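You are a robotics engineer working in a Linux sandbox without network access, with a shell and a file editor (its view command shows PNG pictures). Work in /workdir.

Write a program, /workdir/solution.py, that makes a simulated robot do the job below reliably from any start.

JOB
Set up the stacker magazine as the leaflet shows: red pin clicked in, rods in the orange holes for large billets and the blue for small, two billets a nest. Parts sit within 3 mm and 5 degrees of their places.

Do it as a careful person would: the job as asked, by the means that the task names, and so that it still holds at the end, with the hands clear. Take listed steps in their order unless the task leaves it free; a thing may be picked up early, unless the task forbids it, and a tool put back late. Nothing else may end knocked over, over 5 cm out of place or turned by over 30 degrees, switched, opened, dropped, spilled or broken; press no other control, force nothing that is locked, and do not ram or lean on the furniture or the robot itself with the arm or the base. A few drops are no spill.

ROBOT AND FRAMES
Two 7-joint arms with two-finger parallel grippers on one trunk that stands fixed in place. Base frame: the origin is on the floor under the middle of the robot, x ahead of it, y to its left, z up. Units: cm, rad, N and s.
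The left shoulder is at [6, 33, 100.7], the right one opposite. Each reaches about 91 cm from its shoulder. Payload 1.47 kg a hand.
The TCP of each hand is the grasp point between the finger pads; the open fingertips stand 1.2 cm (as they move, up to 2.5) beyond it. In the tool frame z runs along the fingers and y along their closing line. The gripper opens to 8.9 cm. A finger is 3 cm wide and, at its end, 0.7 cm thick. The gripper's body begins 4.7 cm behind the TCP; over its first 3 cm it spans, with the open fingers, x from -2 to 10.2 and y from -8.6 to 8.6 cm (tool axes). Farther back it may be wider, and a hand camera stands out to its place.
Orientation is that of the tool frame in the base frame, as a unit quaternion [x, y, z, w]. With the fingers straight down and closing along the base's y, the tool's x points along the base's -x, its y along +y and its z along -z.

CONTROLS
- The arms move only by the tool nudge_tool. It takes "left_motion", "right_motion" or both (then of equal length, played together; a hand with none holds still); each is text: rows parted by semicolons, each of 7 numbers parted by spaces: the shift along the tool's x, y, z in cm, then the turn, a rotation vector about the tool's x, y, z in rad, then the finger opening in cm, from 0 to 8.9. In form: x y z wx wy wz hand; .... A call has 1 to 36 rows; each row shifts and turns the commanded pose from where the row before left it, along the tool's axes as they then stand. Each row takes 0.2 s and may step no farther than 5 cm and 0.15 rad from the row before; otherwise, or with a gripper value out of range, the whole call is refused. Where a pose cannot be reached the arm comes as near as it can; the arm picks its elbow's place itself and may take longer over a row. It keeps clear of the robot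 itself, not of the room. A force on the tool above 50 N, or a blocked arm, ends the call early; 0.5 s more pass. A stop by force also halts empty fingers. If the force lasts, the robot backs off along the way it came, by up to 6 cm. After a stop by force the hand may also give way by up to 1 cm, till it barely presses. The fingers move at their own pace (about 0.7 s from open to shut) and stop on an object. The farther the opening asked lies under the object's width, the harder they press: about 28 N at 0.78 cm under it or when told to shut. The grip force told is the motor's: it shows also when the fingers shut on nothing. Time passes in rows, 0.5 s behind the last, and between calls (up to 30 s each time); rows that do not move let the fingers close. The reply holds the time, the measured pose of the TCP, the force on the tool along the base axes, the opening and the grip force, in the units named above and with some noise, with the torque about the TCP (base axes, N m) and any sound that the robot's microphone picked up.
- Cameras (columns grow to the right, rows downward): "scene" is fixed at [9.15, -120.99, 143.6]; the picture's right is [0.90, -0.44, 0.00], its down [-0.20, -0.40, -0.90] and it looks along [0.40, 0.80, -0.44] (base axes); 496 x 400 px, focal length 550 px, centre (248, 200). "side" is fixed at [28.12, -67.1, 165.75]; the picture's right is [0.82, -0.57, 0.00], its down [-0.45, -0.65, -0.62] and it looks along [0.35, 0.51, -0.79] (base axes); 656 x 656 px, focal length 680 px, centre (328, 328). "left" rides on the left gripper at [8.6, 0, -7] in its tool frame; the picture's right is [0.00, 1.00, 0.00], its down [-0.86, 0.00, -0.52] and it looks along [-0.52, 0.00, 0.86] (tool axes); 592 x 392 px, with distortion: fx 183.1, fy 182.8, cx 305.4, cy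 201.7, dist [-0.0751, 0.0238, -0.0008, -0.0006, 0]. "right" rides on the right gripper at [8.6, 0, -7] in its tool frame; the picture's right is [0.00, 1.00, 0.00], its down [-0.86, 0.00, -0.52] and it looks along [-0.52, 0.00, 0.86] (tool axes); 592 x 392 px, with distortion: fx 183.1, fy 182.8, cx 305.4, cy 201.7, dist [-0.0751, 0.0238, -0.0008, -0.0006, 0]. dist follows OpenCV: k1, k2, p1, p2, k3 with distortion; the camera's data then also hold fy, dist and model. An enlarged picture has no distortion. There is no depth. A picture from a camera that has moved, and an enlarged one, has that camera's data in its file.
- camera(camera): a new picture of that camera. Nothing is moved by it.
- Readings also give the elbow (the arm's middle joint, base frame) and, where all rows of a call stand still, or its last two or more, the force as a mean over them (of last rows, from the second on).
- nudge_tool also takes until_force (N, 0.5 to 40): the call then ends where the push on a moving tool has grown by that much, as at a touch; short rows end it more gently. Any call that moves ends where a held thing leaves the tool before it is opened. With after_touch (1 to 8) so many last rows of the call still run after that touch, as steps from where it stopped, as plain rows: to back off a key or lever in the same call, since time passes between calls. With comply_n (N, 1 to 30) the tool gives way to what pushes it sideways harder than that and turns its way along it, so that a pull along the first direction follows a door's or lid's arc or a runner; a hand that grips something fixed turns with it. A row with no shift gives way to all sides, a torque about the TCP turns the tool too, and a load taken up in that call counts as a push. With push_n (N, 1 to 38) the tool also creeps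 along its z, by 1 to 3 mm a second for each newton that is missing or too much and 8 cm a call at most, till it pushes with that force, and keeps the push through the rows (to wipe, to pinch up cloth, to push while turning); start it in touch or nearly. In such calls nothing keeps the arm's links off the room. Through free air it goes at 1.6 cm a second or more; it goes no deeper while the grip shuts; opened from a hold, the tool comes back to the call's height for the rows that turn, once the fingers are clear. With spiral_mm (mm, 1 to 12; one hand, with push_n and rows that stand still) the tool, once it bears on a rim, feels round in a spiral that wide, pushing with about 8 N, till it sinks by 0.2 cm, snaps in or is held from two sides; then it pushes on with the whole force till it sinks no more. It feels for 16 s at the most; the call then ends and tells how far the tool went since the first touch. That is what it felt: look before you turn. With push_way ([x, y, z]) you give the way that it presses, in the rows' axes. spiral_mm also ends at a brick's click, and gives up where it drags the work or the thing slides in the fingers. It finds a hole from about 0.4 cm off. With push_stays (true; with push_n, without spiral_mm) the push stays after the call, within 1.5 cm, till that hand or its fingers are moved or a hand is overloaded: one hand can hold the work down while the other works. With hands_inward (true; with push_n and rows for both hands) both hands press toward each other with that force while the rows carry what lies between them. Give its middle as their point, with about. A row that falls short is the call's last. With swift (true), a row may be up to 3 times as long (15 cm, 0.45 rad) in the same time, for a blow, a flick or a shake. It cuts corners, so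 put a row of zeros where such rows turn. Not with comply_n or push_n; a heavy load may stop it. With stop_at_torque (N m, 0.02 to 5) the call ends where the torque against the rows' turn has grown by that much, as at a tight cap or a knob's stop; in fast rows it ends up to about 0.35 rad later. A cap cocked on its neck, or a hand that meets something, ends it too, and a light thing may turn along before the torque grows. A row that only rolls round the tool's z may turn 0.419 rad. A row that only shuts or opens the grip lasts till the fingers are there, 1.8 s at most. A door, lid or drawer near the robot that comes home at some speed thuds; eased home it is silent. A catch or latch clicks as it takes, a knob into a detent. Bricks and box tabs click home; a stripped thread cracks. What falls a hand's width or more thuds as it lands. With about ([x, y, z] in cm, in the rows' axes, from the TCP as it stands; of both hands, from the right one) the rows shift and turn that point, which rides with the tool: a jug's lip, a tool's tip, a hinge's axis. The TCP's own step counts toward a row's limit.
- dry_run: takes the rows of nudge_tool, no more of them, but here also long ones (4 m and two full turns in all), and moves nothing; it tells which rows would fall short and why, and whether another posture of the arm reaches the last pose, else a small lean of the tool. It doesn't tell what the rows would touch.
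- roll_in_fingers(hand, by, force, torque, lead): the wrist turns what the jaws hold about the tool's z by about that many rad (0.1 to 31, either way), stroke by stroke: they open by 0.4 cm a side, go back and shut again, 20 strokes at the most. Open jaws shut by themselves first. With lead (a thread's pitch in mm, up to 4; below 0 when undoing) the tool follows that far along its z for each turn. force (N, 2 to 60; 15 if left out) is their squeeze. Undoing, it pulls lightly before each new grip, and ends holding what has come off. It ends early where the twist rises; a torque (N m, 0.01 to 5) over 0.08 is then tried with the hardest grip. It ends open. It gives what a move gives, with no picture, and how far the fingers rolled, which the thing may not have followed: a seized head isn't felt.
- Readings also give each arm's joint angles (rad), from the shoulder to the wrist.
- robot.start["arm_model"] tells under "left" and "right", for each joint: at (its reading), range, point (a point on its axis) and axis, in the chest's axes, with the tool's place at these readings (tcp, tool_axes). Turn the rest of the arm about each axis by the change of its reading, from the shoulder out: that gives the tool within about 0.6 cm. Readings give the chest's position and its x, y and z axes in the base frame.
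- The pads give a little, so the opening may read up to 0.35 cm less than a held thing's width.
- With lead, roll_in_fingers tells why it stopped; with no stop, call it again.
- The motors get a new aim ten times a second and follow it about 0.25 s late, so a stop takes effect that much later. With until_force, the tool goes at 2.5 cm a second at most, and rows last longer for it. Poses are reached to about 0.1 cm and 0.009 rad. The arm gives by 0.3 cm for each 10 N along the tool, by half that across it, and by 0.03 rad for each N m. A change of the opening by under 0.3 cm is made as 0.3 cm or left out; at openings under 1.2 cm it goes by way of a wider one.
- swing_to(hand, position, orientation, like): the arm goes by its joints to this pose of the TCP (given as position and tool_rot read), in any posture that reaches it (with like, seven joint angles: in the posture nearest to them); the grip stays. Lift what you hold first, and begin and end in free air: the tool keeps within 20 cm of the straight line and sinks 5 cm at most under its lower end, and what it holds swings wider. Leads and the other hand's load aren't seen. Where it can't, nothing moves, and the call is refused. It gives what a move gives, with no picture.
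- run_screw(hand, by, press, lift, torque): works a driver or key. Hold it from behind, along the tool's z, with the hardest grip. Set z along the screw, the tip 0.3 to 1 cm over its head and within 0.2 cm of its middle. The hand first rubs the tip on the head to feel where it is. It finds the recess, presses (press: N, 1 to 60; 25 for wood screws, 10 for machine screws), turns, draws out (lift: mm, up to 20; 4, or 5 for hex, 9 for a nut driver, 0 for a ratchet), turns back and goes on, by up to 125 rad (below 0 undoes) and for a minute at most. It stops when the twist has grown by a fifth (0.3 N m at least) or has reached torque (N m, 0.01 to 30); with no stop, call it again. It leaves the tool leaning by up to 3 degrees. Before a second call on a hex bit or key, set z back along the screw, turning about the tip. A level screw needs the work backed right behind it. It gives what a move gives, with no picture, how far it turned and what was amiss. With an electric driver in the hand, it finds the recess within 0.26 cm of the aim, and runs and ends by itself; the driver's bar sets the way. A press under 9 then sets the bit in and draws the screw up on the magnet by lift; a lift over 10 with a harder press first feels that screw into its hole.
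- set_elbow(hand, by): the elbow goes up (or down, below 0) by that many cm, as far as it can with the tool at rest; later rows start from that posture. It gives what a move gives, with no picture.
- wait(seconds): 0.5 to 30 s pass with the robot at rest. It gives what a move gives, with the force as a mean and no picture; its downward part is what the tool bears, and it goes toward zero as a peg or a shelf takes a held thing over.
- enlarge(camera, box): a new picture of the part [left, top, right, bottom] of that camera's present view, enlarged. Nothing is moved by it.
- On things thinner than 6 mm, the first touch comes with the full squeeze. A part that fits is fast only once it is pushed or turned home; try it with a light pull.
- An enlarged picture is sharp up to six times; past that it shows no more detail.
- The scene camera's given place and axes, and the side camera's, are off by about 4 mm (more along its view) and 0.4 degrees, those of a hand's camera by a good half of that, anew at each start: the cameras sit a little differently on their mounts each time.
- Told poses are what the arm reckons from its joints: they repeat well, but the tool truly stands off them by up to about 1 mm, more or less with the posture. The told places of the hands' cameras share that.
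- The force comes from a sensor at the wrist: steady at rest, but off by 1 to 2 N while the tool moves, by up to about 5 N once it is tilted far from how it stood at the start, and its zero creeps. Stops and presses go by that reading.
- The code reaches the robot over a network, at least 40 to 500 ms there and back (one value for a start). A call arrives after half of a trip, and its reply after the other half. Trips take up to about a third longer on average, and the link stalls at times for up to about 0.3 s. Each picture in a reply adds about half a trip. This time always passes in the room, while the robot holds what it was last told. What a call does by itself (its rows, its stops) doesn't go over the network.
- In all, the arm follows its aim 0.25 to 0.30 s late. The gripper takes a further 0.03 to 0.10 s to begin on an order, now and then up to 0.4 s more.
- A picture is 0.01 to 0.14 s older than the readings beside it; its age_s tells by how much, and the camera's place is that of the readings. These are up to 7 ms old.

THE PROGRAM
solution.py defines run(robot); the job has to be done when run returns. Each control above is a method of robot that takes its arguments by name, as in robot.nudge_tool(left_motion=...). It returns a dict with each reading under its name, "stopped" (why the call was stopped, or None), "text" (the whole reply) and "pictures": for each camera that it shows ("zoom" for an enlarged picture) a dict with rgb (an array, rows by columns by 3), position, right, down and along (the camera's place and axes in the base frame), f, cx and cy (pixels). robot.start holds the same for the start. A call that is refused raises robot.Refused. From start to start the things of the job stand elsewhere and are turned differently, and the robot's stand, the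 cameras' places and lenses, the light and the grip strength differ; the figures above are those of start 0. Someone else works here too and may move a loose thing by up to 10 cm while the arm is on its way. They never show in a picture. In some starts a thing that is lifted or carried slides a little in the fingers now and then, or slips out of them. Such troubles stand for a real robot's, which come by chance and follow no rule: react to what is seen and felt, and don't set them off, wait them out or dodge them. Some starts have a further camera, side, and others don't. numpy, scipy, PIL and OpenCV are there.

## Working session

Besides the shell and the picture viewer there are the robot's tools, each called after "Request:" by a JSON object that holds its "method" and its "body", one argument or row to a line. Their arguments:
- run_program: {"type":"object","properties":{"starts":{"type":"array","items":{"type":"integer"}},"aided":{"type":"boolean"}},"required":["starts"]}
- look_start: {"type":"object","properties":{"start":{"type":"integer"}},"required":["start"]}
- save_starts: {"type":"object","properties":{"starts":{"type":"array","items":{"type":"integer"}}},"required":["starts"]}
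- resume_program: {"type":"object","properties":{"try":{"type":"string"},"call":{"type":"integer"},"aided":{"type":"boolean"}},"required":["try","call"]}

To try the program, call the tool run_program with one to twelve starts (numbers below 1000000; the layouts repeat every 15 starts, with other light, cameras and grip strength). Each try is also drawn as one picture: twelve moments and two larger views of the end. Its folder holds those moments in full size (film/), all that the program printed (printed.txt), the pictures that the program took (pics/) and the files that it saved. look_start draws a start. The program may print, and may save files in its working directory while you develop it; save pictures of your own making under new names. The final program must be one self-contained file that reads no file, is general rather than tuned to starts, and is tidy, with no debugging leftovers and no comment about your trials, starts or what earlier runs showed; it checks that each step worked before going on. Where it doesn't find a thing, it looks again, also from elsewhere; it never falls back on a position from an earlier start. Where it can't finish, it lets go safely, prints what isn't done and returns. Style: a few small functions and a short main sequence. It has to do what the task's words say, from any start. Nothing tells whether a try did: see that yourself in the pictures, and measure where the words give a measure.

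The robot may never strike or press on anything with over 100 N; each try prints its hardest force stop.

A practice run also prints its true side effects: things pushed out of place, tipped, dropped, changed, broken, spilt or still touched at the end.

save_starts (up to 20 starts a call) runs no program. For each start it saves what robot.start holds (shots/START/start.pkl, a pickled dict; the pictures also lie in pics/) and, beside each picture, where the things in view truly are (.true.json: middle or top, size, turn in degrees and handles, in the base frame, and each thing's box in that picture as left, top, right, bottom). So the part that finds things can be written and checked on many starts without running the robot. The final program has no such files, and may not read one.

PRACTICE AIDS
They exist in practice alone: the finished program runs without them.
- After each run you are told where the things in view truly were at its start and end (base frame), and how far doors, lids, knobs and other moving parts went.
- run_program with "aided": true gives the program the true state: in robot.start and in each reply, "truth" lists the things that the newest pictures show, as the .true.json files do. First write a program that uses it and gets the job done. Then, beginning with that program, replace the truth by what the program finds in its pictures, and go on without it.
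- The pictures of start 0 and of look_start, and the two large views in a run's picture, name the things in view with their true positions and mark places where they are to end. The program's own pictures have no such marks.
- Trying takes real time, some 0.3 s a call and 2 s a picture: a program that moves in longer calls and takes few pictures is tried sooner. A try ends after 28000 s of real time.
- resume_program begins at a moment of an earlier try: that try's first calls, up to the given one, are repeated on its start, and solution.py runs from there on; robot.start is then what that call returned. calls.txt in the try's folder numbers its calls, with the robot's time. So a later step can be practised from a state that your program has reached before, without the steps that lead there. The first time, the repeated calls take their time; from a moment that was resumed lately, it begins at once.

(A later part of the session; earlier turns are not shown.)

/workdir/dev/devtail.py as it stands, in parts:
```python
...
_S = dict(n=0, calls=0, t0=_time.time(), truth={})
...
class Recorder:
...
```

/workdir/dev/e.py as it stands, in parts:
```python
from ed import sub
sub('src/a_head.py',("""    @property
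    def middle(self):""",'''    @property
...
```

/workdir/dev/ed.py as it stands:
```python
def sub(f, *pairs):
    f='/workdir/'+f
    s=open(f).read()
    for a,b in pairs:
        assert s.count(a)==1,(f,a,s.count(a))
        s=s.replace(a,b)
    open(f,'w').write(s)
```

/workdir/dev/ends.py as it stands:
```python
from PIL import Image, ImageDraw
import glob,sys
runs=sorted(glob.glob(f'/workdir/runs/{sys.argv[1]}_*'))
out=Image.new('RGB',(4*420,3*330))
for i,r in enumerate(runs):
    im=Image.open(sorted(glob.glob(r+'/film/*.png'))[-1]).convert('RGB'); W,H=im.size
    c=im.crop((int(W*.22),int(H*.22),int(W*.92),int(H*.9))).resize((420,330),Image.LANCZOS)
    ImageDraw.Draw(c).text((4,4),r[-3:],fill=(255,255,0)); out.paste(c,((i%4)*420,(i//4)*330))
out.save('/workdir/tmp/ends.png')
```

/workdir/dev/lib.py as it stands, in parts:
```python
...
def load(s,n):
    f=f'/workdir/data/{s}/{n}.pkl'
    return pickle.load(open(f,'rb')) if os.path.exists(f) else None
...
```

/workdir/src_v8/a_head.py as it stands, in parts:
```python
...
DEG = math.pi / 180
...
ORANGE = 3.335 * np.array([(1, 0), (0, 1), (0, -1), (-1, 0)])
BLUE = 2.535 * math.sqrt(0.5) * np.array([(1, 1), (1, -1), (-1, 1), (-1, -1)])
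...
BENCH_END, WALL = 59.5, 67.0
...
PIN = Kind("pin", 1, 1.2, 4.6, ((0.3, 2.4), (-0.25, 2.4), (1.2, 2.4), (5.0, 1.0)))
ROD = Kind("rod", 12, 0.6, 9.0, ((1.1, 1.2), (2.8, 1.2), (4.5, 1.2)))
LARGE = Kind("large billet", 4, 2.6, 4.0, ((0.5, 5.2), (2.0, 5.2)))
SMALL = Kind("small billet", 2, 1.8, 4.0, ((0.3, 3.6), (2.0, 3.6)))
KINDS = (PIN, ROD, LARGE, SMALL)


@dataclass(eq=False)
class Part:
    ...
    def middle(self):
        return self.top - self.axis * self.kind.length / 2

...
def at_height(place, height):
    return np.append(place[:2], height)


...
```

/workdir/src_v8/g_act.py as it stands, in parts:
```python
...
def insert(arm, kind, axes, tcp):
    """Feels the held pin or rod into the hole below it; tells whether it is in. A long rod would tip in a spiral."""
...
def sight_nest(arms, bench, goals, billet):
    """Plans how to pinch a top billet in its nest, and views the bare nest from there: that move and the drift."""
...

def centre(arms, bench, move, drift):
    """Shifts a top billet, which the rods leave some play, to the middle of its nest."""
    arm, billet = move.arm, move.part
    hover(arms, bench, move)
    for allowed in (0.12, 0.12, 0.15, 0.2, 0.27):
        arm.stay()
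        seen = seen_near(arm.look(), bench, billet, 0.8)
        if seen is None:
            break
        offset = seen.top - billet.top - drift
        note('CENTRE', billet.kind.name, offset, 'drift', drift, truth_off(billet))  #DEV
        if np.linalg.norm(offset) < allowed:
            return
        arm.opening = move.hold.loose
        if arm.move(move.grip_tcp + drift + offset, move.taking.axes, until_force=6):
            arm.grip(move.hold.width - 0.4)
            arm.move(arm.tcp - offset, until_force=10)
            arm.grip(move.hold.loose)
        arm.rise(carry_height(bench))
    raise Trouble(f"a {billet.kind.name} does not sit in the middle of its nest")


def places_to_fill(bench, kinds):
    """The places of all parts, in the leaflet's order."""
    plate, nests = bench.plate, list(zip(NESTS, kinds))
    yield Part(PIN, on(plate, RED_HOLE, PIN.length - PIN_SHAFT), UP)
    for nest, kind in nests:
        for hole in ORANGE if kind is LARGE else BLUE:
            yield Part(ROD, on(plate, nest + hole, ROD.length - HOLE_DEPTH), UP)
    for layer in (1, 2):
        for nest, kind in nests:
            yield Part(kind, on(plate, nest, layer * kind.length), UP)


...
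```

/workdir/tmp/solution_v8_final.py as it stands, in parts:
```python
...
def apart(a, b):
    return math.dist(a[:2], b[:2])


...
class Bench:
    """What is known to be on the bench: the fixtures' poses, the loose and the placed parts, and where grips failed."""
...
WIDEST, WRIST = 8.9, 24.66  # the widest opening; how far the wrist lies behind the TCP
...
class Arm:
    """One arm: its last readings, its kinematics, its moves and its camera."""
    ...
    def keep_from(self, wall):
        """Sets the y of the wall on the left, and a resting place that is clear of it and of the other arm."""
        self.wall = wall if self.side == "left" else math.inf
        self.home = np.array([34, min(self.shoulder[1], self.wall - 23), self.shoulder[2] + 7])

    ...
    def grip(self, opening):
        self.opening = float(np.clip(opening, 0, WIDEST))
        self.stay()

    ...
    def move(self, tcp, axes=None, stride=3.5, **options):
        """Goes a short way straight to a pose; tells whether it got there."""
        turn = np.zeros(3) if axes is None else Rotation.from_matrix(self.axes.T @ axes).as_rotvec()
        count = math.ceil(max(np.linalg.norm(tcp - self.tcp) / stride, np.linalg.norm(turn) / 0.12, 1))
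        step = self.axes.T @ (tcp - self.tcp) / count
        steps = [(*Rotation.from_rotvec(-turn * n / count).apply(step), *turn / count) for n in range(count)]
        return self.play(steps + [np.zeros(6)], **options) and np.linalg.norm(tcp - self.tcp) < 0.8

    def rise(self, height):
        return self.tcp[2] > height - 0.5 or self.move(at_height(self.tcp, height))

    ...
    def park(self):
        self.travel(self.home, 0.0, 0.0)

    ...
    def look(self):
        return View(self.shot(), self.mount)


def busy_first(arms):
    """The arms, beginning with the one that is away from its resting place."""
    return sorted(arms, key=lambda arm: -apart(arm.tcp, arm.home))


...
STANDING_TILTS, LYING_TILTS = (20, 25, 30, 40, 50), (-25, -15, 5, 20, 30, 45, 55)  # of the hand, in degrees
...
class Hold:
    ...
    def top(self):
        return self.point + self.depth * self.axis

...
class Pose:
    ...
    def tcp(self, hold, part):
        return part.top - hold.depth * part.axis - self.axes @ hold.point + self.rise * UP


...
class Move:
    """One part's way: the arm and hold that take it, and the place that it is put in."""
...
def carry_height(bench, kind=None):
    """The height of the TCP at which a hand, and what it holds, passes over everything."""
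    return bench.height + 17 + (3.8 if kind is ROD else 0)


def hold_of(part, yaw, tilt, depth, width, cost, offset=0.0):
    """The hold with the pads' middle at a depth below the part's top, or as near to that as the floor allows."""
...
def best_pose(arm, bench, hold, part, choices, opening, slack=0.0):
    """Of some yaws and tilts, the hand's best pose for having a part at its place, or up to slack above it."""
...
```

```bash
cd /workdir; cat src/e_plan.py; cat dev/build.py dev/devtail.py dev/mkresume.py dev/mode_pin.py; python dev/ends.py 032
```

```text
# ---------------------------------------------------------------- choosing how to take and put a part

STANDING_TILTS, LYING_TILTS = (20, 25, 30, 40, 50), (-25, -15, 5, 20, 30, 45, 55)  # of the hand, in degrees


@dataclass(eq=False)
class Hold:
    """How a part sits in the hand: the point on its axis that lies depth below its top, and that axis (tool frame)."""
    point: np.ndarray
    axis: np.ndarray
    depth: float
    width: float
    opening: float
    yaw: float
    tilt: float
    cost: float
    exact: bool

    @property
    def top(self):
        return self.point + self.depth * self.axis

    @property
    def loose(self):
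        return self.width + 0.9


@dataclass
class Pose:
    """The hand's yaw and tilt at a part, and how far the hand is above where the hold would have it."""
    cost: float
    yaw: float = 0.0
    tilt: float = 0.0
    rise: float = 0.0

    @property
    def axes(self):
        return frame(self.yaw, self.tilt)

    def tcp(self, hold, part):
        return part.top - hold.depth * part.axis - self.axes @ hold.point + self.rise * UP


@dataclass
class Move:
    """One part's way: the arm and hold that take it, and the place that it is put in."""
    cost: float
    arm: Arm
    hold: Hold
    part: Part
    taking: Pose
    place: Part = None
    putting: Pose = None

    @property
    def grip_tcp(self):
        return self.taking.tcp(self.hold, self.part)


def carry_height(bench, kind=None):
    """The height of the TCP at which a hand, and what it holds, passes over everything."""
    return bench.height + 17 + (3.8 if kind is ROD else 0)


def hold_of(part, yaw, tilt, depth, width, cost, offset=0.0):
    """The hold with the pads' middle at a depth below the part's top, or as near to that as the floor allows."""
    axes, point = frame(yaw, tilt), part.top - depth * part.axis
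    tcp = point + offset - 1.1 * axes[:, 2]
    fingers = hand_points(width)[0] @ axes.T
    if part.lying:
        under = unit(part.axis[2] * part.axis - UP)
        tcp -= under * max(0, np.max((tcp + fingers - point) @ under) - part.kind.radius - 0.3)
    tcp[2] += max(0, part.middle[2] - part.half_height + 0.25 - tcp[2] - fingers[:, 2].min())
    axis, opening = axes.T @ part.axis, min(1.5 * width + 0.9, width + 2.2)
    skew = math.asin(abs(axis[1])) if abs(axis[1]) < 0.83 else None
    if skew is not None:
        # The closing pads turn a part that lies askew between them straight.
        axis, opening = unit(axis * (1, 0, 1)), max(opening, width / math.cos(skew) + 0.8 + 3 * math.tan(skew))
    return Hold(axes.T @ (point - tcp), axis, depth, width, opening, yaw, tilt, cost, part.true and (skew or 0) < 0.5)


def holds(bench, part):
    """The ways to hold a part: across it, or end to end if it lies and is short."""
    kind = part.kind
    if not part.lying:
        tilts = STANDING_TILTS if part.axis[2] > 0 else (65,)
        return [hold_of(part, 0, tilt * DEG, *kind.grips[0], 0) for tilt in tilts]
    skews = (0, -12, 12, -24, 24, -38, 38, -52, 52)[:9 if kind is ROD else 3]
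    found = []
    for (rank, (depth, width)), turn, skew, tilt in product(enumerate(kind.grips), (0, 180), skews, LYING_TILTS):
        if abs(skew) < 30 or depth > 2:
            # The very tip of a part easily escapes under slanted fingertips.
            cost = 0.4 * rank + 0.1 * abs(skew) + 0.6 * max(abs(tilt) - 20, 0) * (depth > kind.length)
            found.append(hold_of(part, part.bearing + (turn + skew) * DEG, tilt * DEG, depth, width, cost))
    if kind is ROD:
        found += [replace(hold, opening=hold.width + 0.8, cost=hold.cost + 2) for hold in found
                  if abs(math.sin(hold.yaw - part.bearing)) < 0.01]
    for yaw in np.append(part.bearing + np.array([90, -90]) * DEG, bench.plate[3] + np.arange(4) * 90 * DEG):
        skew = abs(heading(yaw) @ part.axis)
        if skew < 0.5 and kind.length < 6 and part.true:
            for tilt, shift in product((0, 15, 20), np.arange(-1.2, 1.3, 0.2)):
                hold = hold_of(part, yaw, tilt * DEG, kind.length / 2, round(kind.length + 0.5 * skew, 1),
                               3 + 2 * skew + 10 * abs(shift), shift * heading(yaw))
                foot = hold.top - kind.length * hold.axis
                if abs(foot[0]) < 1.8 and foot[2] < fingertip(hold.width):
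                    found.append(hold)
    if kind in (LARGE, SMALL):
        found += [hold_of(part, part.bearing + turn * DEG, tilt * DEG, kind.length / 2, kind.length, 8, lift * UP)
                  for turn, tilt, lift in product((90, -90), (0, 15, 30), np.multiply((0.5, 0.8, 0.95), kind.radius))]
    return found


def orientations(bench, hold, place):
    """The yaws and tilts at which a part in that hold stands or lies as it should."""
    pitch = math.atan2(hold.axis[0], -hold.axis[2])
    for tilt in {round(wrapped(tilt), 5) for tilt in (hold.tilt, *(pitch + np.arange(4) * 90 * DEG))}:
        axis = frame(0.0, tilt) @ hold.axis
        if -31 * DEG < tilt < 81 * DEG and abs(axis[2] - place.axis[2]) < (0.1 if place.lying else 1e-6):
            if abs(hold.axis[1]) < 0.5 or abs(tilt - hold.tilt) < 1e-3:
                yaws = ([place.bearing - math.atan2(axis[1], axis[0])] if place.lying
                        else bench.plate[3] + np.arange(48) * 7.5 * DEG)
                yield from ((yaw, tilt) for yaw in yaws)


def best_pose(arm, bench, hold, part, choices, opening, slack=0.0):
    """Of some yaws and tilts, the hand's best pose for having a part at its place, or up to slack above it."""
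    azimuth, poses = arm.azimuth(part.top), []
    for yaw, tilt in choices:
        pose = Pose(0, yaw, tilt)
        turn, axes, tcp = wrapped(yaw - azimuth), pose.axes, pose.tcp(hold, part)
        above = at_height(tcp, carry_height(bench, part.kind))
        spare = min(arm.spare_reach(tcp, axes), arm.spare_reach(above, axes) + 0.5)
        if spare > 1 and abs(turn) < (0.9 if tilt > LEVEL else 2.8):
            poses.append(Pose(0.4 * turn ** 2 + 1.5 * abs(tilt - USUAL) + 3 / min(spare, 6), azimuth + turn, tilt))
    if not poses:
        return Pose(math.inf)
    blocks = [block for block in bench.blocks() if apart(block, part.top) < 32 + block[5]]
    fingers, body = hand_points(opening)
    points = np.concatenate([fingers, hand_points(hold.width)[0], body])
    margin = np.where(np.arange(len(points)) < 2 * len(fingers), 0, 0.4)
    best = Pose(math.inf)
    for rise in np.arange(0, slack + 0.1, 0.25)[::-1]:
        for pose in sorted(poses, key=lambda pose: pose.cost):
            if pose.cost + 3 * rise + 1 / 1.2 >= best.cost:
                break
            hand = pose.tcp(hold, part) + rise * UP + points @ pose.axes.T
            room = min(np.min(bench.clearance(hand, blocks) - margin) + bench.leeway, 1.2)
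            cost = pose.cost + 3 * rise + 1 / max(room, 0.01)
            if room <= 0.1 or np.min(hand[:, 2] - margin) < bench.height + 0.15:
                poses.remove(pose)
            elif cost < best.cost:
                best = Pose(cost, pose.yaw, pose.tilt, rise)
    return best


def takings(arms, bench, parts):
    """All ways to take one of the parts. Ways that have failed cost more; a hand leaves to the other its near rods."""
    parts = parts + [part.flipped() for part in parts if part.lying and part.kind is not PIN]
    for part in parts:
        for arm, hold in product(arms, holds(bench, part)):
            choices = [(hold.yaw, hold.tilt)] if part.lying else orientations(bench, hold, part)
            pose = best_pose(arm, bench.without(part), hold, part, choices, hold.opening)
            if pose.cost < math.inf:
                move = Move(pose.cost + hold.cost, arm, hold, part, pose)
                move.cost += 4 * bench.failures(move.grip_tcp, 0.5)
                move.cost -= 0.1 * apart(part.top, arm.shoulder * (1, -1, 1)) * (part.kind is ROD and not part.lying)
                yield move


def slack_at(bench, place):
    """How far above its place a part may be let go: a billet as soon as the rods guide it."""
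    if place.kind in (LARGE, SMALL) and bench.on_plate(place):
        return bench.plate[2] - HOLE_DEPTH + ROD.length - 1.2 - (place.top[2] - place.kind.length)
    return 0.75 if place.lying else 0.0


def best_move(bench, moves, place):
    """The best of some ways to take a part, completed by a way to put it in that place; or None."""
    best, known = None, {}
    for move in sorted(moves, key=lambda move: move.cost):
        hold = move.hold
        if best and move.cost + 1.3 > best.cost:
            break
        if hold.exact or bench.floor(place.middle) == bench.height:
            key = (move.arm, hold.tilt, hold.depth, *hold.point.round(2), *hold.axis.round(2))
            if key not in known:
                known[key] = best_pose(move.arm, bench.without(move.part), hold, place,
                                       orientations(bench, hold, place), hold.loose, slack_at(bench, place))
            if move.cost + known[key].cost < (best.cost if best else math.inf):
                best = replace(move, cost=move.cost + known[key].cost, place=place, putting=known[key])
    return best


def resting_places(bench, kind):
    """Free places where a part can be put down to be taken anew: standing first, and far from the bench's edge."""
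    spots = [on(bench.plate, (-14.5, y), -PLATE_SIZE[2]) for y in sorted(range(-24, 25, 4), key=abs)]
    standing = [on(bench.rack, hole, -RACK_DEPTH) for hole in RACK_HOLES] if kind is ROD else spots
    if kind is PIN:
        standing, spots = [], [on(bench.plate, (-3.5, -5.75))] + spots
    places = [Part(kind, foot + kind.length * UP, UP) for foot in standing]
    places += [Part(kind, spot + kind.radius * UP + axis * kind.length / 2, axis)
               for spot in spots for axis in heading(np.radians([0, 45, -45, 90, -90, 135, -135]))]
    for place in places:
        spine = place.top - np.outer(np.linspace(0, 1, 5) * kind.length, place.axis)
        blocks = [block for block in bench.blocks() if block[2] > bench.floor(place.middle)]
        if bench.clearance(spine - place.lying * kind.radius * UP, blocks).min() > kind.radius + 1.5:
            yield place


def detour(arms, bench, moves, goal, stages=2):
    """The best of some ways to take a part, on to a resting place from which the goal can be reached; or None."""
    found = []
    for place in resting_places(bench, goal.kind) if moves and stages else ():
        first = (stages > 1 or not place.lying) and best_move(bench, moves, place)
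        onward = first and plan(arms, bench.without(first.part), [place], goal, (stages - 1) * place.lying)
        if onward:
            found.append((first.cost + onward.cost + 4 * (bench.floor(place.middle) == bench.height), first))
        if len(found) == 4:
            break
    return min(found, key=lambda item: item[0], default=(0, None))[1]


def plan(arms, bench, parts, goal, stages=2):
    """The best move of one of the parts, to the goal or else towards it; or None."""
    moves = list(takings(arms, bench, parts))
    return best_move(bench, moves, goal) or detour(arms, bench, moves, goal, stages)


def rods_in_the_way(arms, bench, part, goal):
    """The fewest placed rods that have to go for a fallen part to be taken out from among them."""
    rods = [rod for rod in bench.placed if rod.kind is ROD]
    bare = bench.without(*rods)

    def met(move):
        hand = np.concatenate([*hand_points(move.hold.opening), hand_points(move.hold.width)[0]])
        return [rod for rod in rods if distance_to(rod.block, move.grip_tcp + hand @ move.taking.axes.T).min() < 0.55]

    moves = [replace(move, cost=move.cost + 5 * len(met(move))) for move in takings(arms, bare, [part])]
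    move = detour(arms, bare, moves, goal)
    return met(move) if move else []

import glob, sys
src=''.join(open(f).read() for f in sorted(glob.glob('/workdir/src/*.py')))
if 'final' in sys.argv: src=''.join(l for l in src.splitlines(True) if not l.rstrip().endswith('#DEV'))
else: src+=open('/workdir/dev/devtail.py').read()
for a in sys.argv[1:]:
    if a.startswith('mode_'): src+=open(f'/workdir/dev/{a}.py').read()
compile(src,'solution.py','exec'); open('/workdir/solution.py','w').write(src); print(len(src.splitlines()),'lines')


import pickle as _pickle, time as _time, json as _json
np.set_printoptions(precision=2, suppress=True, linewidth=200)
_S = dict(n=0, calls=0, t0=_time.time(), truth={})
def note(*a): print(*[round(float(x), 2) if isinstance(x, (float, np.floating)) else x for x in a], file=open('log.txt', 'a'))
def note_move(arm, options):
    r = arm.reply
    extra = [l.replace('; the commanded pose', '|').split('|')[0] for l in r['text'].split('\n') if not l.startswith(('left_', 'right_', 'chest', 't:', 'stops so far'))]
    import re
    extra = [e for e in (re.sub(r'(left|right) joints allow a turn.*?\]', '', l) for l in extra) if e.strip()]
    held = []
    for t in r.get('truth') or []:
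        c = np.array(t['centre'])
        if np.linalg.norm(c - arm.tcp) < 7 and arm.width > arm.opening + 0.3 and abs((arm.axes.T @ (c - arm.tcp))[1]) < 0.8 and apart(c, arm.tcp) < 2.5 + 3 * (t.get('tilt', 0) > 45):
            held += ['HELD', arm.axes.T @ (c - arm.tcp), 'tilt', t.get('tilt')]
    note('      #%d t%.0f %s' % (_S['calls'], r['t'], arm.side[0]), arm.tcp, 'y%.0f t%.0f w%.2f/%.1f' % (math.atan2(arm.axes[0, 1], -arm.axes[1, 1]) / DEG, math.atan2(arm.axes[2, 0], -arm.axes[2, 2]) / DEG, arm.width, arm.opening), 'F', np.array(r[arm.side + '_contact_force']).round(0), {k: v for k, v in options.items() if k != 'push_way'} or '', 'E%.0f' % r[arm.side + '_elbow'][1], *held, *extra)
def note_shot(arm, shot):
    _pickle.dump(dict(shot, t=arm.reply['t'], mount=arm.mount, tcp=arm.tcp, tool=arm.axes, side=arm.side, width=arm.width, truth=_S.get('last')), open('s%03d.pkl' % _S['calls'], 'wb'))
    note('      #%d shot' % _S['calls'], arm.side)
def note_plan(m, goal):
    note('MOVE', m.arm.side, m.part.kind.name, m.part.top, 'y%.0f t%.0f' % (m.taking.yaw / DEG, m.taking.tilt / DEG), 'w', m.hold.width, '->', m.place.top, 'y%.0f t%.0f rise %.1f' % (m.putting.yaw / DEG, m.putting.tilt / DEG, m.putting.rise), 'cost', m.cost, '' if m.place is goal else 'STAGE', 'real %.0f' % (_time.time() - _S['t0']))
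class Recorder:
    def __init__(self, robot):
        self._r = robot; self.start = dict(robot.start); self.Refused = robot.Refused
        if 'arm_model' not in self.start: self.start['arm_model'] = _MODEL
    def __getattr__(self, name):
        def call(**kw):
            _S['calls'] += 1
            r = getattr(self._r, name)(**kw)
            if r.get('truth'): _S['last'] = r['truth']
            return r
        return call
_MODEL = {'left': {'at': [0.64315, -0.40841, -0.27053, 2.12319, -0.10559, 1.4118, -2.73144], 'range': [[-3.05433, 3.05433], [-2.02458, 2.05949], [-3.05433, 3.05433], [-0.05236, 3.15905], [-3.05433, 3.05433], [-1.65806, 3.10669], [-3.05433, 3.05433]], 'point': [[6.0, 33.0, 0.0], [6.0, 33.0, 0.0], [-3.31, 39.98, 26.89], [1.24, 38.32, 28.9], [33.69, 25.09, 31.18], [33.69, 25.09, 31.18], [40.68, 22.03, 21.5]], 'axis': [[0.0, 0.0, -1.0], [0.5997, 0.8002, 0.0], [0.3178, -0.2382, -0.9177], [0.3816, 0.9182, -0.1062], [-0.9056, 0.3944, 0.1557], [0.399, 0.9169, -0.002], [-0.0017, 0.0029, 1.0]], 'slides': [False, False, False, False, False, False, False], 'tcp': [40.7, 21.99, 6.52], 'tool_axes': [[-1.0, 0.0003, -0.0017], [0.0003, 1.0, -0.0029], [0.0017, -0.0029, -1.0]]}, 'right': {'at': [1.0177, -0.48956, -0.37123, 2.12599, -0.17261, 1.47829, -2.4398], 'range': [[-3.05433, 3.05433], [-2.02458, 2.05949], [-3.05433, 3.05433], [-0.05236, 3.15905], [-3.05433, 3.05433], [-1.65806, 3.10669], [-3.05433, 3.05433]], 'point': [[6.0, -33.0, 0.0], [6.0, -33.0, 0.0], [-1.24, -44.73, 25.86], [2.65, -42.05, 28.16], [30.07, -20.56, 32.59], [30.07, -20.56, 32.59], [35.87, -15.65, 22.88]], 'axis': [[0.0, 0.0, 1.0], [-0.8509, 0.5253, 0.0], [-0.2471, -0.4002, 0.8825], [-0.6247, 0.762, 0.1706], [0.7597, 0.6436, -0.0927], [-0.6465, 0.763, -0.0004], [0.0, -0.0005, -1.0]], 'slides':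 [False, False, False, False, False, False, False], 'tcp': [35.87, -15.66, 7.9], 'tool_axes': [[-1.0, -0.0011, 0.0], [-0.0011, 1.0, -0.0005], [0.0, -0.0005, -1.0]]}}

def truth_off(part):
    for t in _S.get('last') or []:
        if math.dist(t['centre'], part.middle) < 1.5: return 'truth', t['centre']
    return ''
_survey = survey
def survey(arms, bench):
    views = _survey(arms, bench)
    T = {tuple(np.round(t['centre'])): t for v in views for t in _TR.get(id(v.shot), [])}
    odd = [(t['name'][:5], t['centre'], 'b%.0f' % (t['yaw'] + 90), t['tilt']) for t in T.values() if 3 < t.get('tilt', 0) < 177]
    note('SURVEYED', len(views), 'missing', [bench.missing(k) for k in KINDS], 'odd', odd)
    _pickle.dump(dict(plate=bench.plate, rack=bench.rack, leaflet=bench.leaflet, loose=[(p.kind.name, p.top, p.axis) for p in bench.loose], placed=[(p.kind.name, p.top, p.axis) for p in bench.placed], truth=list(T.values())), open('b%03d.pkl' % _S['calls'], 'wb'))
    return views
_TR = {}
_note_shot = note_shot
def note_shot(arm, shot):
    _TR[id(shot)] = _S.get('last') or []; _note_shot(arm, shot)
"""mkresume.py run n [script]: dev build that goes on from the survey that ended at call n"""
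import sys,pickle,glob,subprocess,os
run,n=sys.argv[1],int(sys.argv[2])
d=pickle.load(open(f'runs/{run}/b{n:03d}.pkl','rb')); d.pop('truth'); d['mounts']={}
for f in sorted(glob.glob(f'runs/{run}/s*.pkl'),key=lambda f:-int(f.split('/s')[-1][:-4])):
    s=pickle.load(open(f,'rb')); d['mounts'].setdefault(s['side'],s['mount'])
    if len(d['mounts'])==2: break
subprocess.run([sys.executable,'dev/build.py'])
import numpy as np
def plain(x):
    if isinstance(x,np.ndarray): return x.tolist()
    if isinstance(x,dict): return {k:plain(v) for k,v in x.items()}
    if isinstance(x,(list,tuple)): return [plain(v) for v in x]
    return x
body=open(sys.argv[3]).read() if len(sys.argv)>3 else '''
    try: fill(arms, bench, goals)
    except Trouble as t: note('NOT DONE', t)
'''
open('solution.py','a').write('''
_R = %r
def run(robot):
    robot = Recorder(robot); arms = [Arm(robot, "left"), Arm(robot, "right")]; K = {k.name: k for k in KINDS}
    bench = Bench(np.array(_R['plate'])); bench.rack, bench.leaflet = np.array(_R['rack']), tuple(map(np.array, _R['leaflet']))
    bench.loose = [Part(K[k], np.array(t), np.array(a)) for k, t, a in _R['placed'] + _R['loose']]
    for a in arms: a.mount = np.array(_R['mounts'][a.side]); a.keep_from(bench.plate[1] + WALL); a.opening = a.width
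    goals = list(places_to_fill(bench, [LARGE, SMALL, LARGE])); bench.note_placed(goals)
''' % plain(d) + body)

goals = lambda b, k, g=goals: list(g(b, k))[:1]
```

View /workdir/tmp/ends.png

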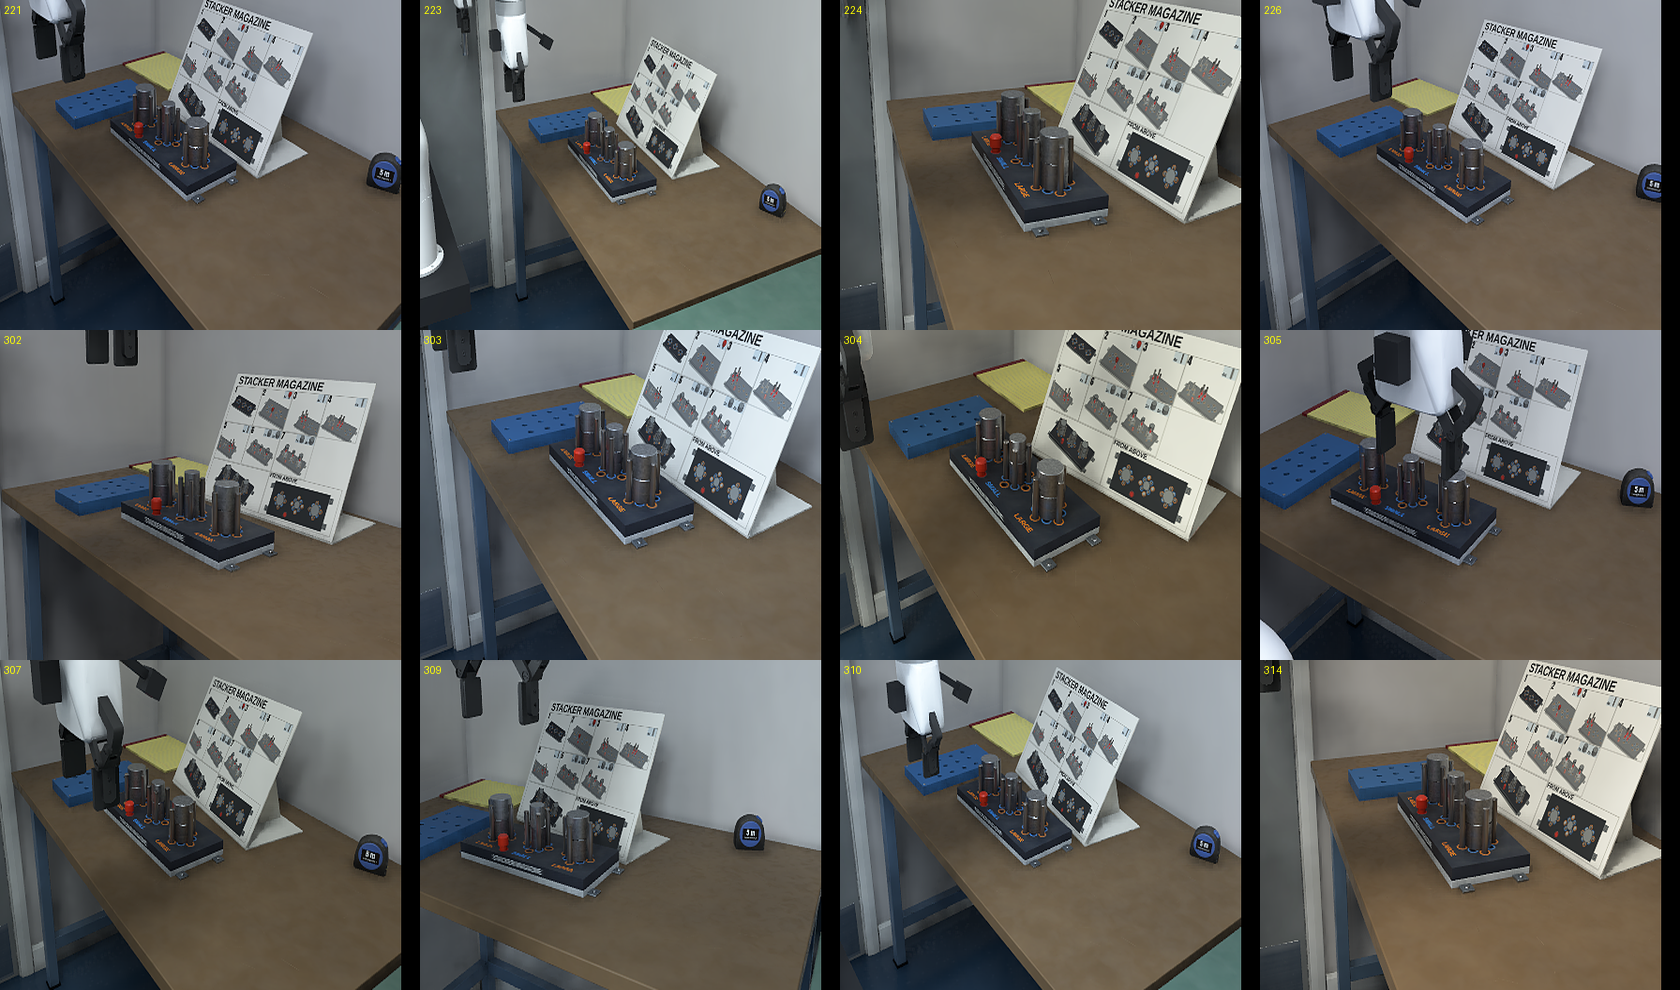

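```bash
cd /workdir; ls runs/032_start302 | head -30; tail -5 runs/032_start302/calls.txt; cat runs/032_start302/printed.txt | tail -30; ls runs | tail -15
```

```text
calls.txt
film
film.png
pics
printed.txt
solution.py
478 827.6 s nudge_tool
479 828.6 s nudge_tool
480 828.9 s enlarge
481 830.5 s nudge_tool
482 832.8 s swing_to
031_start222
031_start225
031_start231
032_start221
032_start223
032_start224
032_start226
032_start302
032_start303
032_start304
032_start305
032_start307
032_start309
032_start310
032_start314
```

```bash
cd /workdir; cat dev/t6.py dev/lib.py dev/ed.py; cat src/f_find.py
```

```text
from lib import *
def note_move(*a): pass
W=pickle.load(open('tmp/worlds.pkl','rb'))
class Rb: start=pickle.load(open('shots/0/start.pkl','rb'))
arms=[Arm(Rb,'left'),Arm(Rb,'right')]
def desc(m): return '%s t%.0f y%.0f c%.1f>t%.0f y%.0f c%.1f%s'%(m.arm.side[0],m.taking.tilt/DEG,m.taking.yaw/DEG,m.taking.cost,m.putting.tilt/DEG,m.putting.yaw/DEG,m.putting.cost,' r%.1f'%m.putting.rise if m.putting.rise else '')
pinonly='pin' in sys.argv
for s in map(int,[a for a in sys.argv[1:] if a!='pin']):
    w=W[s]; b=Bench(w['plate']); b.rack=w['rack']; b.leaflet=w['leaflet']
    for a in arms: a.keep_from(b.plate[1]+WALL)
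    b.loose=[Part(PIN,*w['pin'])]+[Part(ROD,on(b.rack,h,6.9),UP) for h in RACK_HOLES]+[Part(LARGE if 'large' in n else SMALL,q,UP) for n,q in w['billets']]
    t0=time.time(); out=[]; worst=0
    for g in list(places_to_fill(b,[LARGE,SMALL,LARGE]))[:1 if pinonly else 99]:
        for i in range(3):
            t1=time.time(); m=plan(arms,b,[p for p in b.loose if p.kind is g.kind],g); worst=max(worst,time.time()-t1)
            if m is None: out.append('FAIL '+g.kind.name); break
            b.forget(m.part); out.append(g.kind.name[0]+':'+desc(m)+('' if m.place is g else ' STAGE w%.1f %s %.0f'%(m.hold.width,m.place.top[:2].round(),m.place.bearing/DEG)))
            if m.place is g: b.placed.append(g); break
            b.loose.append(m.place)
    print(s,'rack %.0f'%b.rack[1],'%.0fs worst %.0f'%(time.time()-t0,worst),' | '.join(out if len(sys.argv)<4 else [o for o in out if o[0] in 'pF' or 'STAGE' in o]+[''.join(o[2] for o in out)]))
import glob, pickle, json, os, sys, time
sys.path.insert(0,'/workdir/dev')
from sheet import sheet
for f in sorted(glob.glob('/workdir/src/*.py')): exec(compile(open(f).read(), f, 'exec'))
def note(*a): pass
def note_move(*a): pass
np.set_printoptions(precision=3, suppress=True, linewidth=170)
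def load(s,n):
    f=f'/workdir/data/{s}/{n}.pkl'
    return pickle.load(open(f,'rb')) if os.path.exists(f) else None
def truth(s): return json.load(open(f'/workdir/data/{s}/truth.json'))
def gray(a,lo=0,hi=1): return cv2.cvtColor(np.uint8(np.clip((a[::-1,::-1]-lo)/(hi-lo),0,1)*255),cv2.COLOR_GRAY2BGR)
def rgbof(c): return np.uint8(np.clip(np.nan_to_num(np.exp(c)-15),0,255))[::-1,::-1,::-1].copy()
def sub(f, *pairs):
    f='/workdir/'+f
    s=open(f).read()
    for a,b in pairs:
        assert s.count(a)==1,(f,a,s.count(a))
        s=s.replace(a,b)
    open(f,'w').write(s)

# ---------------------------------------------------------------- looking over the bench

# Where the left hand looks down from, round by round, as (x, y from the bench's middle); the right hand mirrors it.
LOOKOUTS = [[(62, 14), (66, 40)], [(54, 24), (54, 42)], [(69, 20), (70, 34)]]


def overview(arms, middle, spots):
    """Wide pictures of both hands from above some spots, as (arm, picture)."""
    shots = []
    for arm in busy_first(arms):
        make_way(arms, arm)
        for x, y in spots:
            arm.travel(np.array([x, middle + y * arm.sign, arm.home[2] - 1]), 0.0, USUAL)
            arm.spread()
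            shots.append((arm, arm.shot(WIDE)))
    return shots


def find_plate(views):
    """The plate's pose, roughly, from the pattern of its rings; or None."""
    found = []
    for depth in np.arange(34, 50, 1.3):
        places = grid(np.array([70, 0, views[0].origin[2] - depth]), (22, 45), 0.25)
        rings = np.array([ring_map(view, places, 0.25) for view in views])
        maps = {1: rings.max(0), -1: -rings.min(0)}
        found.append(best_pose_of([(point, maps[warmth]) for point, warmth in RINGS], places, 0.25))
    score, plate = max(found, key=lambda item: item[0])
    note('plate', score, plate)  #DEV
    return plate if score > 0.5 else None


def find_rack(views, bench):
    """The rack's pose from the pattern of its rods' tops; or None."""
    height = RACK_SIZE[2] - RACK_DEPTH + ROD.length
    places = grid(on(bench.plate, (0, 0), height - PLATE_SIZE[2]), (20, 55), 0.1)
    tops = np.max([circle_map(view, places, 0.1, ROD.radius) for view in views], 0)
    tops *= np.linalg.norm(places - bench.plate[:3], axis=-1) > 24
    score, rack = best_pose_of([(hole, tops) for hole in RACK_HOLES], places, 0.1)
    note('rack', score, rack)  #DEV
    return rack - (0, 0, height - RACK_SIZE[2], 0) if score > 0.55 else None


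def study_plate(arms, plate, shots):
    """Each hand views the plate from three sides, which tells how its camera sits; gives the plate's pose."""
    poses = []
    for arm in busy_first(arms):
        make_way(arms, arm)
        target = on(plate, (0, 6 * arm.sign))
        azimuth, own = arm.azimuth(target), [shot for owner, shot in shots if owner is arm]
        spot = arm.shoulder + min(apart(target, arm.shoulder) - 3, 69) * heading(azimuth)
        spot[2] = plate[2] + 15
        for turn, tilt in ((-75, 25), (0, 45), (75, 25)):
            arm.travel(spot, azimuth + turn * DEG, tilt * DEG)
            own.append(arm.shot())
        arm.mount, pose = calibrate(own, *calibrate(own, arm.mount, plate))
        poses.append(pose)
    return np.mean(poses, 0)


def standing_in(views, bench, kind, floor, rise=0.0):
    """Parts that stand on a floor, or so far above it, as (score, part). Holes look like rods' tops but are black."""
    step = 0.1 if kind is ROD else 0.15
    places = grid(at_height(bench.plate, floor + rise + kind.length), (30, 75), step)
    maps = [circle_map(view, places, step, kind.radius - 0.03) *
            (view.colours(places)[..., 0] > np.median(view.image[..., 0]) - 0.6) for view in views]
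    score = np.sort([widened(each, 2) for each in maps], 0)[-2:].mean(0) if kind is ROD else np.max(maps, 0)
    score *= (bench.floor(places) == floor) & (bench.clearance(places, []) > 0)
    for value, cell in peaks(score, places, 0.6, 1 + kind.radius):
        side = 0 if kind is ROD else best_ends(views, kind, places[cell] - [np.outer((kind.length, 0), UP)])[0]
        yield value + side / 4, Part(kind, places[cell], UP)


def resting_part(views, bench, kind, ends):
    """The cylinder near two ends, lying level if that fits as well as any slope; (score, part)."""
    score, ends = fit_ends(views, kind, ends, (1, 1, 1))
    level = ends * (1, 1, 0) + (bench.floor(ends.mean(0)) + kind.radius) * UP
    level_score, level = fit_ends(views, kind, level, (1, 1, 0))
    is_level = level_score > score - 0.05 or np.abs(ends - level)[:, 2].max() < 0.5
    score, ends = (level_score, level) if is_level else (score - 0.05, ends)
    axis = unit(ends[1] - ends[0])
    spine = ends.mean(0) + np.outer(np.linspace(-0.5, 0.5, 9), kind.length * axis)
    gap = np.min(spine[:, 2] - bench.floor(spine)) - kind.radius * math.hypot(*axis[:2])
    on_bench = bench.clearance(spine[4], []) > 0.3 and abs(spine[4, 1] - bench.plate[1]) < BENCH_END - 1.5
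    return score * (on_bench and -1 < gap < (1.5 if kind is ROD else 8)), Part(kind, spine[-1], axis)


def fallen_in(views, bench, kind):
    """Rods or billets that lie or lean anywhere, as (score, part): each bar of one view is sought in depth."""
    heights, found = bench.height + kind.radius + np.arange(0, 11, 0.45), []
    for view in views:
        for ends in bars_in(view, kind, heights[4]):
            near = [other for other in views if not np.isnan(other.colours(ends[None])).any()]
            if len(near) > 1 and bench.clearance(ends.mean(0), []) > 0:
                pairs = np.array([view.towards(ends, np.c_[pair,]) for pair in product(heights, heights)
                                  if abs(pair[0] - pair[1]) < 0.9 * kind.length])
                slides = np.multiply.outer(np.arange(-1, 1.1, 0.25), unit(np.diff(pairs, axis=1)))
                score, ends = best_ends(near, kind, (pairs + slides).reshape(-1, 2, 3))
                if score > 0.5:
                    found.append(resting_part(near, bench, kind, ends))
    return found


def cocked_in(views, bench):
    """Rods that are wedged askew in the mouth of a hole, as (score, part)."""
    tops = [-ROD.length * frame(yaw * DEG, tilt * DEG)[:, 2] for yaw, tilt in product(range(0, 360, 10), (16, 24, 31))]
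    holes = [(bench.plate, hole) for hole, _ in RINGS] + [(bench.rack, hole) for hole in RACK_HOLES]
    for mouth in (on(fixture, hole, -0.4) for fixture, hole in holes):
        score, ends = best_ends(views, ROD, np.array([(mouth, mouth + top) for top in tops]))
        if score > 0.55:
            yield resting_part(views, bench, ROD, ends)


def parts_in(views, bench, kind, anywhere):
    """Parts of a kind where they are kept, or else anywhere that they may have fallen, as (score, part)."""
    if kind is PIN:
        return [pin for view in views for pin in pins_in(view, bench)]
    plate, rack = bench.plate[2], bench.rack[2]
    levels = ([(rack, -RACK_DEPTH), (bench.height, 0), (rack, 0), (plate, 0), (plate, -HOLE_DEPTH)] if kind is ROD else
              [(bench.height, 0), (rack, 0), (plate, 0), (plate, kind.length), (plate, ROD.length - HOLE_DEPTH)])
    found = [item for level in levels[:None if anywhere else 1] for item in standing_in(views, bench, kind, *level)]
    if anywhere:
        found += [*fallen_in(views, bench, kind), *(cocked_in(views, bench) if kind is ROD else ())]
    return found


def take_stock(views, bench, thorough):
    """Notes the loose parts that the views show; tells whether that is all of them."""
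    bench.loose = []
    for anywhere, kind in product((False, True)[:1 + thorough], KINDS):
        found = parts_in(views, bench, kind, anywhere) if bench.missing(kind) else []
        for score, part in sorted(found, key=lambda item: 0.1 * bench.failures(item[1].middle, 4) - item[0]):
            if bench.missing(kind) and score > 0.68 and bench.has_room_for(part):
                bench.loose.append(part)
                if anywhere: note('FOUND', kind.name, score, part.middle, 'b%.0f e%.0f' % (part.bearing / DEG, math.asin(part.axis[2]) / DEG))  #DEV
        if found: note('stock', kind.name, bench.missing(kind), *['%.2f' % s for s in sorted([s for s, p in found])[::-1][:14]])  #DEV
    return not any(map(bench.missing, KINDS))


def survey(arms, bench):
    """Looks for the loose parts, from further spots as long as some are missing; gives the views."""
    views = []
    for spots in LOOKOUTS:
        views += [View(shot, arm.mount) for arm, shot in overview(arms, bench.plate[1], spots)]
        if bench.rack is None:
            bench.leaflet, bench.rack = leaflet_foot(views, bench), find_rack(views, bench)
        if bench.rack is not None and take_stock(views, bench, spots is LOOKOUTS[-1]):
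            break
    if bench.rack is None:
        raise Trouble("the rack of rods was not found")
    return views


def label_kind(views, bench, nest):
    """The billets that a nest is for: its label is orange for large and blue for small."""
    places = grid(on(bench.plate, nest + LABEL), (0.5, 2), 0.05)
    warmth = np.nansum([np.exp(view.colours(places)) @ (1, 0, -1) for view in views], 0)
    note('label', warmth.mean())  #DEV
    return LARGE if np.sum(warmth ** 3) > 0 else SMALL


def find_bench(arms):
    """Looks for the magazine's plate, to which all else is related, and measures its pose."""
    shots = []
    for x in (62, 54, 69):
        shots += overview(arms, 0.0, [(x, 19)])
        plate = find_plate([View(shot, arm.mount) for arm, shot in shots])
        if plate is not None:
            for arm in arms:
                arm.keep_from(plate[1] + WALL)
            return Bench(study_plate(arms, plate, shots))
    raise Trouble("the magazine's plate was not found")
```

```bash
cd /workdir; python - <<'E'
import sys; sys.path.insert(0,'dev')
from ed import sub
sub('src/g_act.py',
('''def centre(arms, bench, move, drift):
''','''def pinch_rods(arms, bench, move, drift):
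    """Pinches two opposite rods against the billets of a nest, which draws the lower billet to the middle."""
    arm, billet, hole = move.arm, move.part, HOLES[move.part.kind][0]
    span = 2 * (np.linalg.norm(hole) + ROD.radius)
    yaws = bench.plate[3] + math.atan2(hole[1], hole[0]) + np.arange(4) * 90 * DEG
    pinches = []
    for hold in (hold_of(billet, 0, tilt * DEG, 3.0, span + 0.5, 0) for tilt in STANDING_TILTS):
        pose = best_pose(arm, bench, hold, billet, product(yaws, [hold.tilt]), WIDEST, 1.0)
        pinches.append(Move(pose.cost, arm, hold, billet, pose))
    pinch = min(pinches, key=lambda pinch: pinch.cost)
    note('PINCH', arm.side, pinch.cost, pinch.taking.yaw / DEG, pinch.taking.tilt / DEG, pinch.grip_tcp, drift)  #DEV
    if pinch.cost < math.inf:
        hover(arms, bench, pinch)
        arm.move(at_height(pinch.grip_tcp + drift, arm.tcp[2]), pinch.taking.axes)
        if arm.move(pinch.grip_tcp + drift, pinch.taking.axes, until_force=4):
            arm.grip(span - 0.8)
            arm.grip(WIDEST)
        arm.rise(carry_height(bench))


def centre(arms, bench, move, drift):
'''),
('for hole in ORANGE if kind is LARGE else BLUE:','for hole in HOLES[kind]:'),
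('''                centre(arms, bench, move, drift)
''','''                pinch_rods(arms, bench, move, drift)
                centre(arms, bench, move, drift)
'''))
sub('src/a_head.py',('KINDS = (PIN, ROD, LARGE, SMALL)\n','KINDS = (PIN, ROD, LARGE, SMALL)\nHOLES = {LARGE: ORANGE, SMALL: BLUE}\n'))
E
cat > dev/t60.py <<'E'
from lib import *
W=pickle.load(open('tmp/worlds.pkl','rb'))
class Rb: start=pickle.load(open('shots/0/start.pkl','rb'))
arms=[Arm(Rb,'left'),Arm(Rb,'right')]
def hover(*a): pass
def plate_drift(*a): return np.zeros(3)
for a in arms:
    a.stay=a.look=a.grip=a.rise=lambda *a,**k:None
    a.move=lambda *a,**k:True
out=[]
def note(*a):
    if a[0]=='PINCH': out.append('%s c%.1f y%.0f t%.0f z%.1f'%(a[1][0],a[2],a[3],a[4],a[5][2]-b.plate[2]))
for s in range(15,30):
    w=W[s]; b=Bench(w['plate']); b.rack=w['rack']; b.leaflet=w['leaflet']
    for a in arms: a.keep_from(b.plate[1]+WALL)
    goals=list(places_to_fill(b,[LARGE,SMALL,LARGE])); out.clear()
    for g in goals[-3:]:
        m,d=sight_nest(arms,b,goals,g)
        b.placed=goals; out.append('[y%.0f t%.0f]'%(m.taking.yaw/DEG,m.taking.tilt/DEG))
        pinch_rods(arms,b,m,d)
    print(s,'%.1f'%b.plate[1],' '.join(out))
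E
python dev/t60.py
```

```text
Traceback (most recent call last):
  File "/workdir/src/d_arm.py", line 142, in swing
    self.read(self.robot.swing_to(hand=self.side, position=tcp.tolist(), like=joints.tolist(),
              ^^^^^^^^^^^^^^^^^^^
AttributeError: type object 'Rb' has no attribute 'swing_to'

During handling of the above exception, another exception occurred:

Traceback (most recent call last):
  File "/workdir/dev/t60.py", line 18, in <module>
    m,d=sight_nest(arms,b,goals,g)
        ~~~~~~~~~~^^^^^^^^^^^^^^^^
  File "/workdir/src/g_act.py", line 275, in sight_nest
    hover(arms, bench, move)
    ~~~~~^^^^^^^^^^^^^^^^^^^
  File "/workdir/src/g_act.py", line 20, in hover
    make_way(arms, move.arm)
    ~~~~~~~~^^^^^^^^^^^^^^^^
  File "/workdir/src/d_arm.py", line 180, in make_way
    other.park()
    ~~~~~~~~~~^^
  File "/workdir/src/d_arm.py", line 161, in park
    self.travel(self.home, 0.0, 0.0)
    ~~~~~~~~~~~^^^^^^^^^^^^^^^^^^^^^
  File "/workdir/src/d_arm.py", line 158, in travel
    self.swing(tcp, axes, self.posture(tcp, axes, guess))
    ~~~~~~~~~~^^^^^^^^^^^^^^^^^^^^^^^^^^^^^^^^^^^^^^^^^^^
  File "/workdir/src/d_arm.py", line 145, in swing
    except self.robot.Refused:
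           ^^^^^^^^^^^^^^^^^^
AttributeError: type object 'Rb' has no attribute 'Refused'
```

```bash
cd /workdir; sed -i 's/^for s in range(15,30):/import lib; lib.hover=hover; lib.plate_drift=plate_drift; lib.note=note\nfor s in range(15,30):/' dev/t60.py; python dev/t60.py
```

```text
15 -8.5 [y45 t30] r c4.6 y0 t40 z6.3 [y0 t50] r c4.6 y45 t30 z6.6 [y45 t30] r c4.5 y0 t40 z6.3
16 -8.4 [y45 t30] r c4.6 y0 t40 z6.3 [y0 t50] r c4.6 y45 t30 z6.6 [y45 t30] r c4.5 y0 t40 z6.3
17 -3.5 [y45 t30] r c4.6 y0 t40 z6.3 [y0 t50] r c4.6 y45 t30 z6.6 [y45 t30] r c4.5 y0 t40 z6.3
18 -8.5 [y45 t30] r c4.6 y0 t40 z6.3 [y0 t50] r c4.6 y45 t30 z6.6 [y45 t30] r c4.5 y0 t40 z6.3
19 -8.5 [y45 t30] r c4.6 y0 t40 z6.3 [y0 t50] r c4.6 y45 t30 z6.6 [y45 t30] r c4.5 y0 t40 z6.3
20 -3.5 [y45 t30] r c4.6 y0 t40 z6.3 [y0 t50] r c4.6 y45 t30 z6.6 [y45 t30] r c4.5 y0 t40 z6.3
21 -3.6 [y45 t30] r c4.6 y-0 t40 z6.3 [y-0 t50] r c4.6 y45 t30 z6.6 [y45 t30] r c4.5 y-0 t40 z6.3
22 11.4 [y-45 t30] l c4.5 y0 t40 z6.3 [y0 t50] l c4.6 y-45 t30 z6.6 [y-45 t30] l c4.5 y0 t40 z6.3
23 -18.6 [y-45 t30] l c4.6 y0 t40 z6.3 [y0 t50] r c4.6 y45 t30 z6.6 [y45 t30] r c4.5 y0 t40 z6.3
24 -8.7 [y45 t30] r c4.6 y-0 t40 z6.3 [y-0 t50] r c4.6 y45 t30 z6.6 [y45 t30] r c4.5 y-0 t40 z6.3
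25 -8.6 [y45 t30] r c4.6 y0 t40 z6.3 [y0 t50] r c4.6 y45 t30 z6.6 [y45 t30] r c4.5 y0 t40 z6.3
26 -8.5 [y45 t30] r c4.6 y0 t40 z6.3 [y0 t50] r c4.6 y45 t30 z6.6 [y45 t30] r c4.5 y0 t40 z6.3
27 1.5 [y-45 t30] l c4.5 y0 t40 z6.3 [y0 t50] l c4.5 y-45 t30 z6.6 [y-45 t30] l c4.6 y0 t40 z6.3
28 -13.6 [y-45 t30] l c4.5 y0 t40 z6.3 [y0 t50] r c4.6 y45 t30 z6.6 [y45 t30] r c4.5 y0 t40 z6.3
29 -3.5 [y45 t30] r c4.6 y-0 t40 z6.3 [y-0 t50] r c4.6 y45 t30 z6.6 [y45 t30] r c4.5 y-0 t40 z6.3
```

```bash
cd /workdir; cat > dev/mode_pinch.py <<'E'

def run(robot):
    robot = Recorder(robot); arms = [Arm(robot, "left"), Arm(robot, "right")]
    def tell(tag):
        T = {}
        for cam in ('scene', 'side'):
            try:
                for t in robot.camera(camera=cam).get('truth') or []: T[t['name'], tuple(t['centre'])] = t
            except robot.Refused: pass
        note(tag, [(t['name'][:5], t['centre'], t.get('tilt')) for t in T.values() if 'billet' in t['name'] or 'rod' in t['name'] or 'plate' in t['name'] or 'maga' in t['name']])
        return list(T.values())
    T = tell('BEFORE')
    note([t['name'] for t in T])
    y = _PLATE_Y
    bench = Bench(np.array([72, y, 77.2, 0])); bench.rack = np.array([70, y + 32.5, 76.5, 0])
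    bench.leaflet = (np.array([-100, 100.]), np.array([86., 86.]))
    for a in arms: a.keep_from(bench.plate[1] + WALL); a.opening = a.width
    goals = list(places_to_fill(bench, [LARGE, SMALL, LARGE])); bench.placed = goals
    for g in goals[-3:]:
        arm = arms[0] if g.top[1] > 10 else arms[1]
        pinch_rods(arms, bench, Move(0, arm, None, g, None), np.zeros(3))
        arm.look(); note('HAND', [(t['name'][:5], t['centre'], t.get('tilt')) for t in _S['last'] if apart(t['centre'], g.top) < 4.5])
    for arm in busy_first(arms): arm.park()
    tell('AFTER')
_PLATE_Y = -3.5
E
python dev/build.py mode_pinch
```

```text
1513 lines
```

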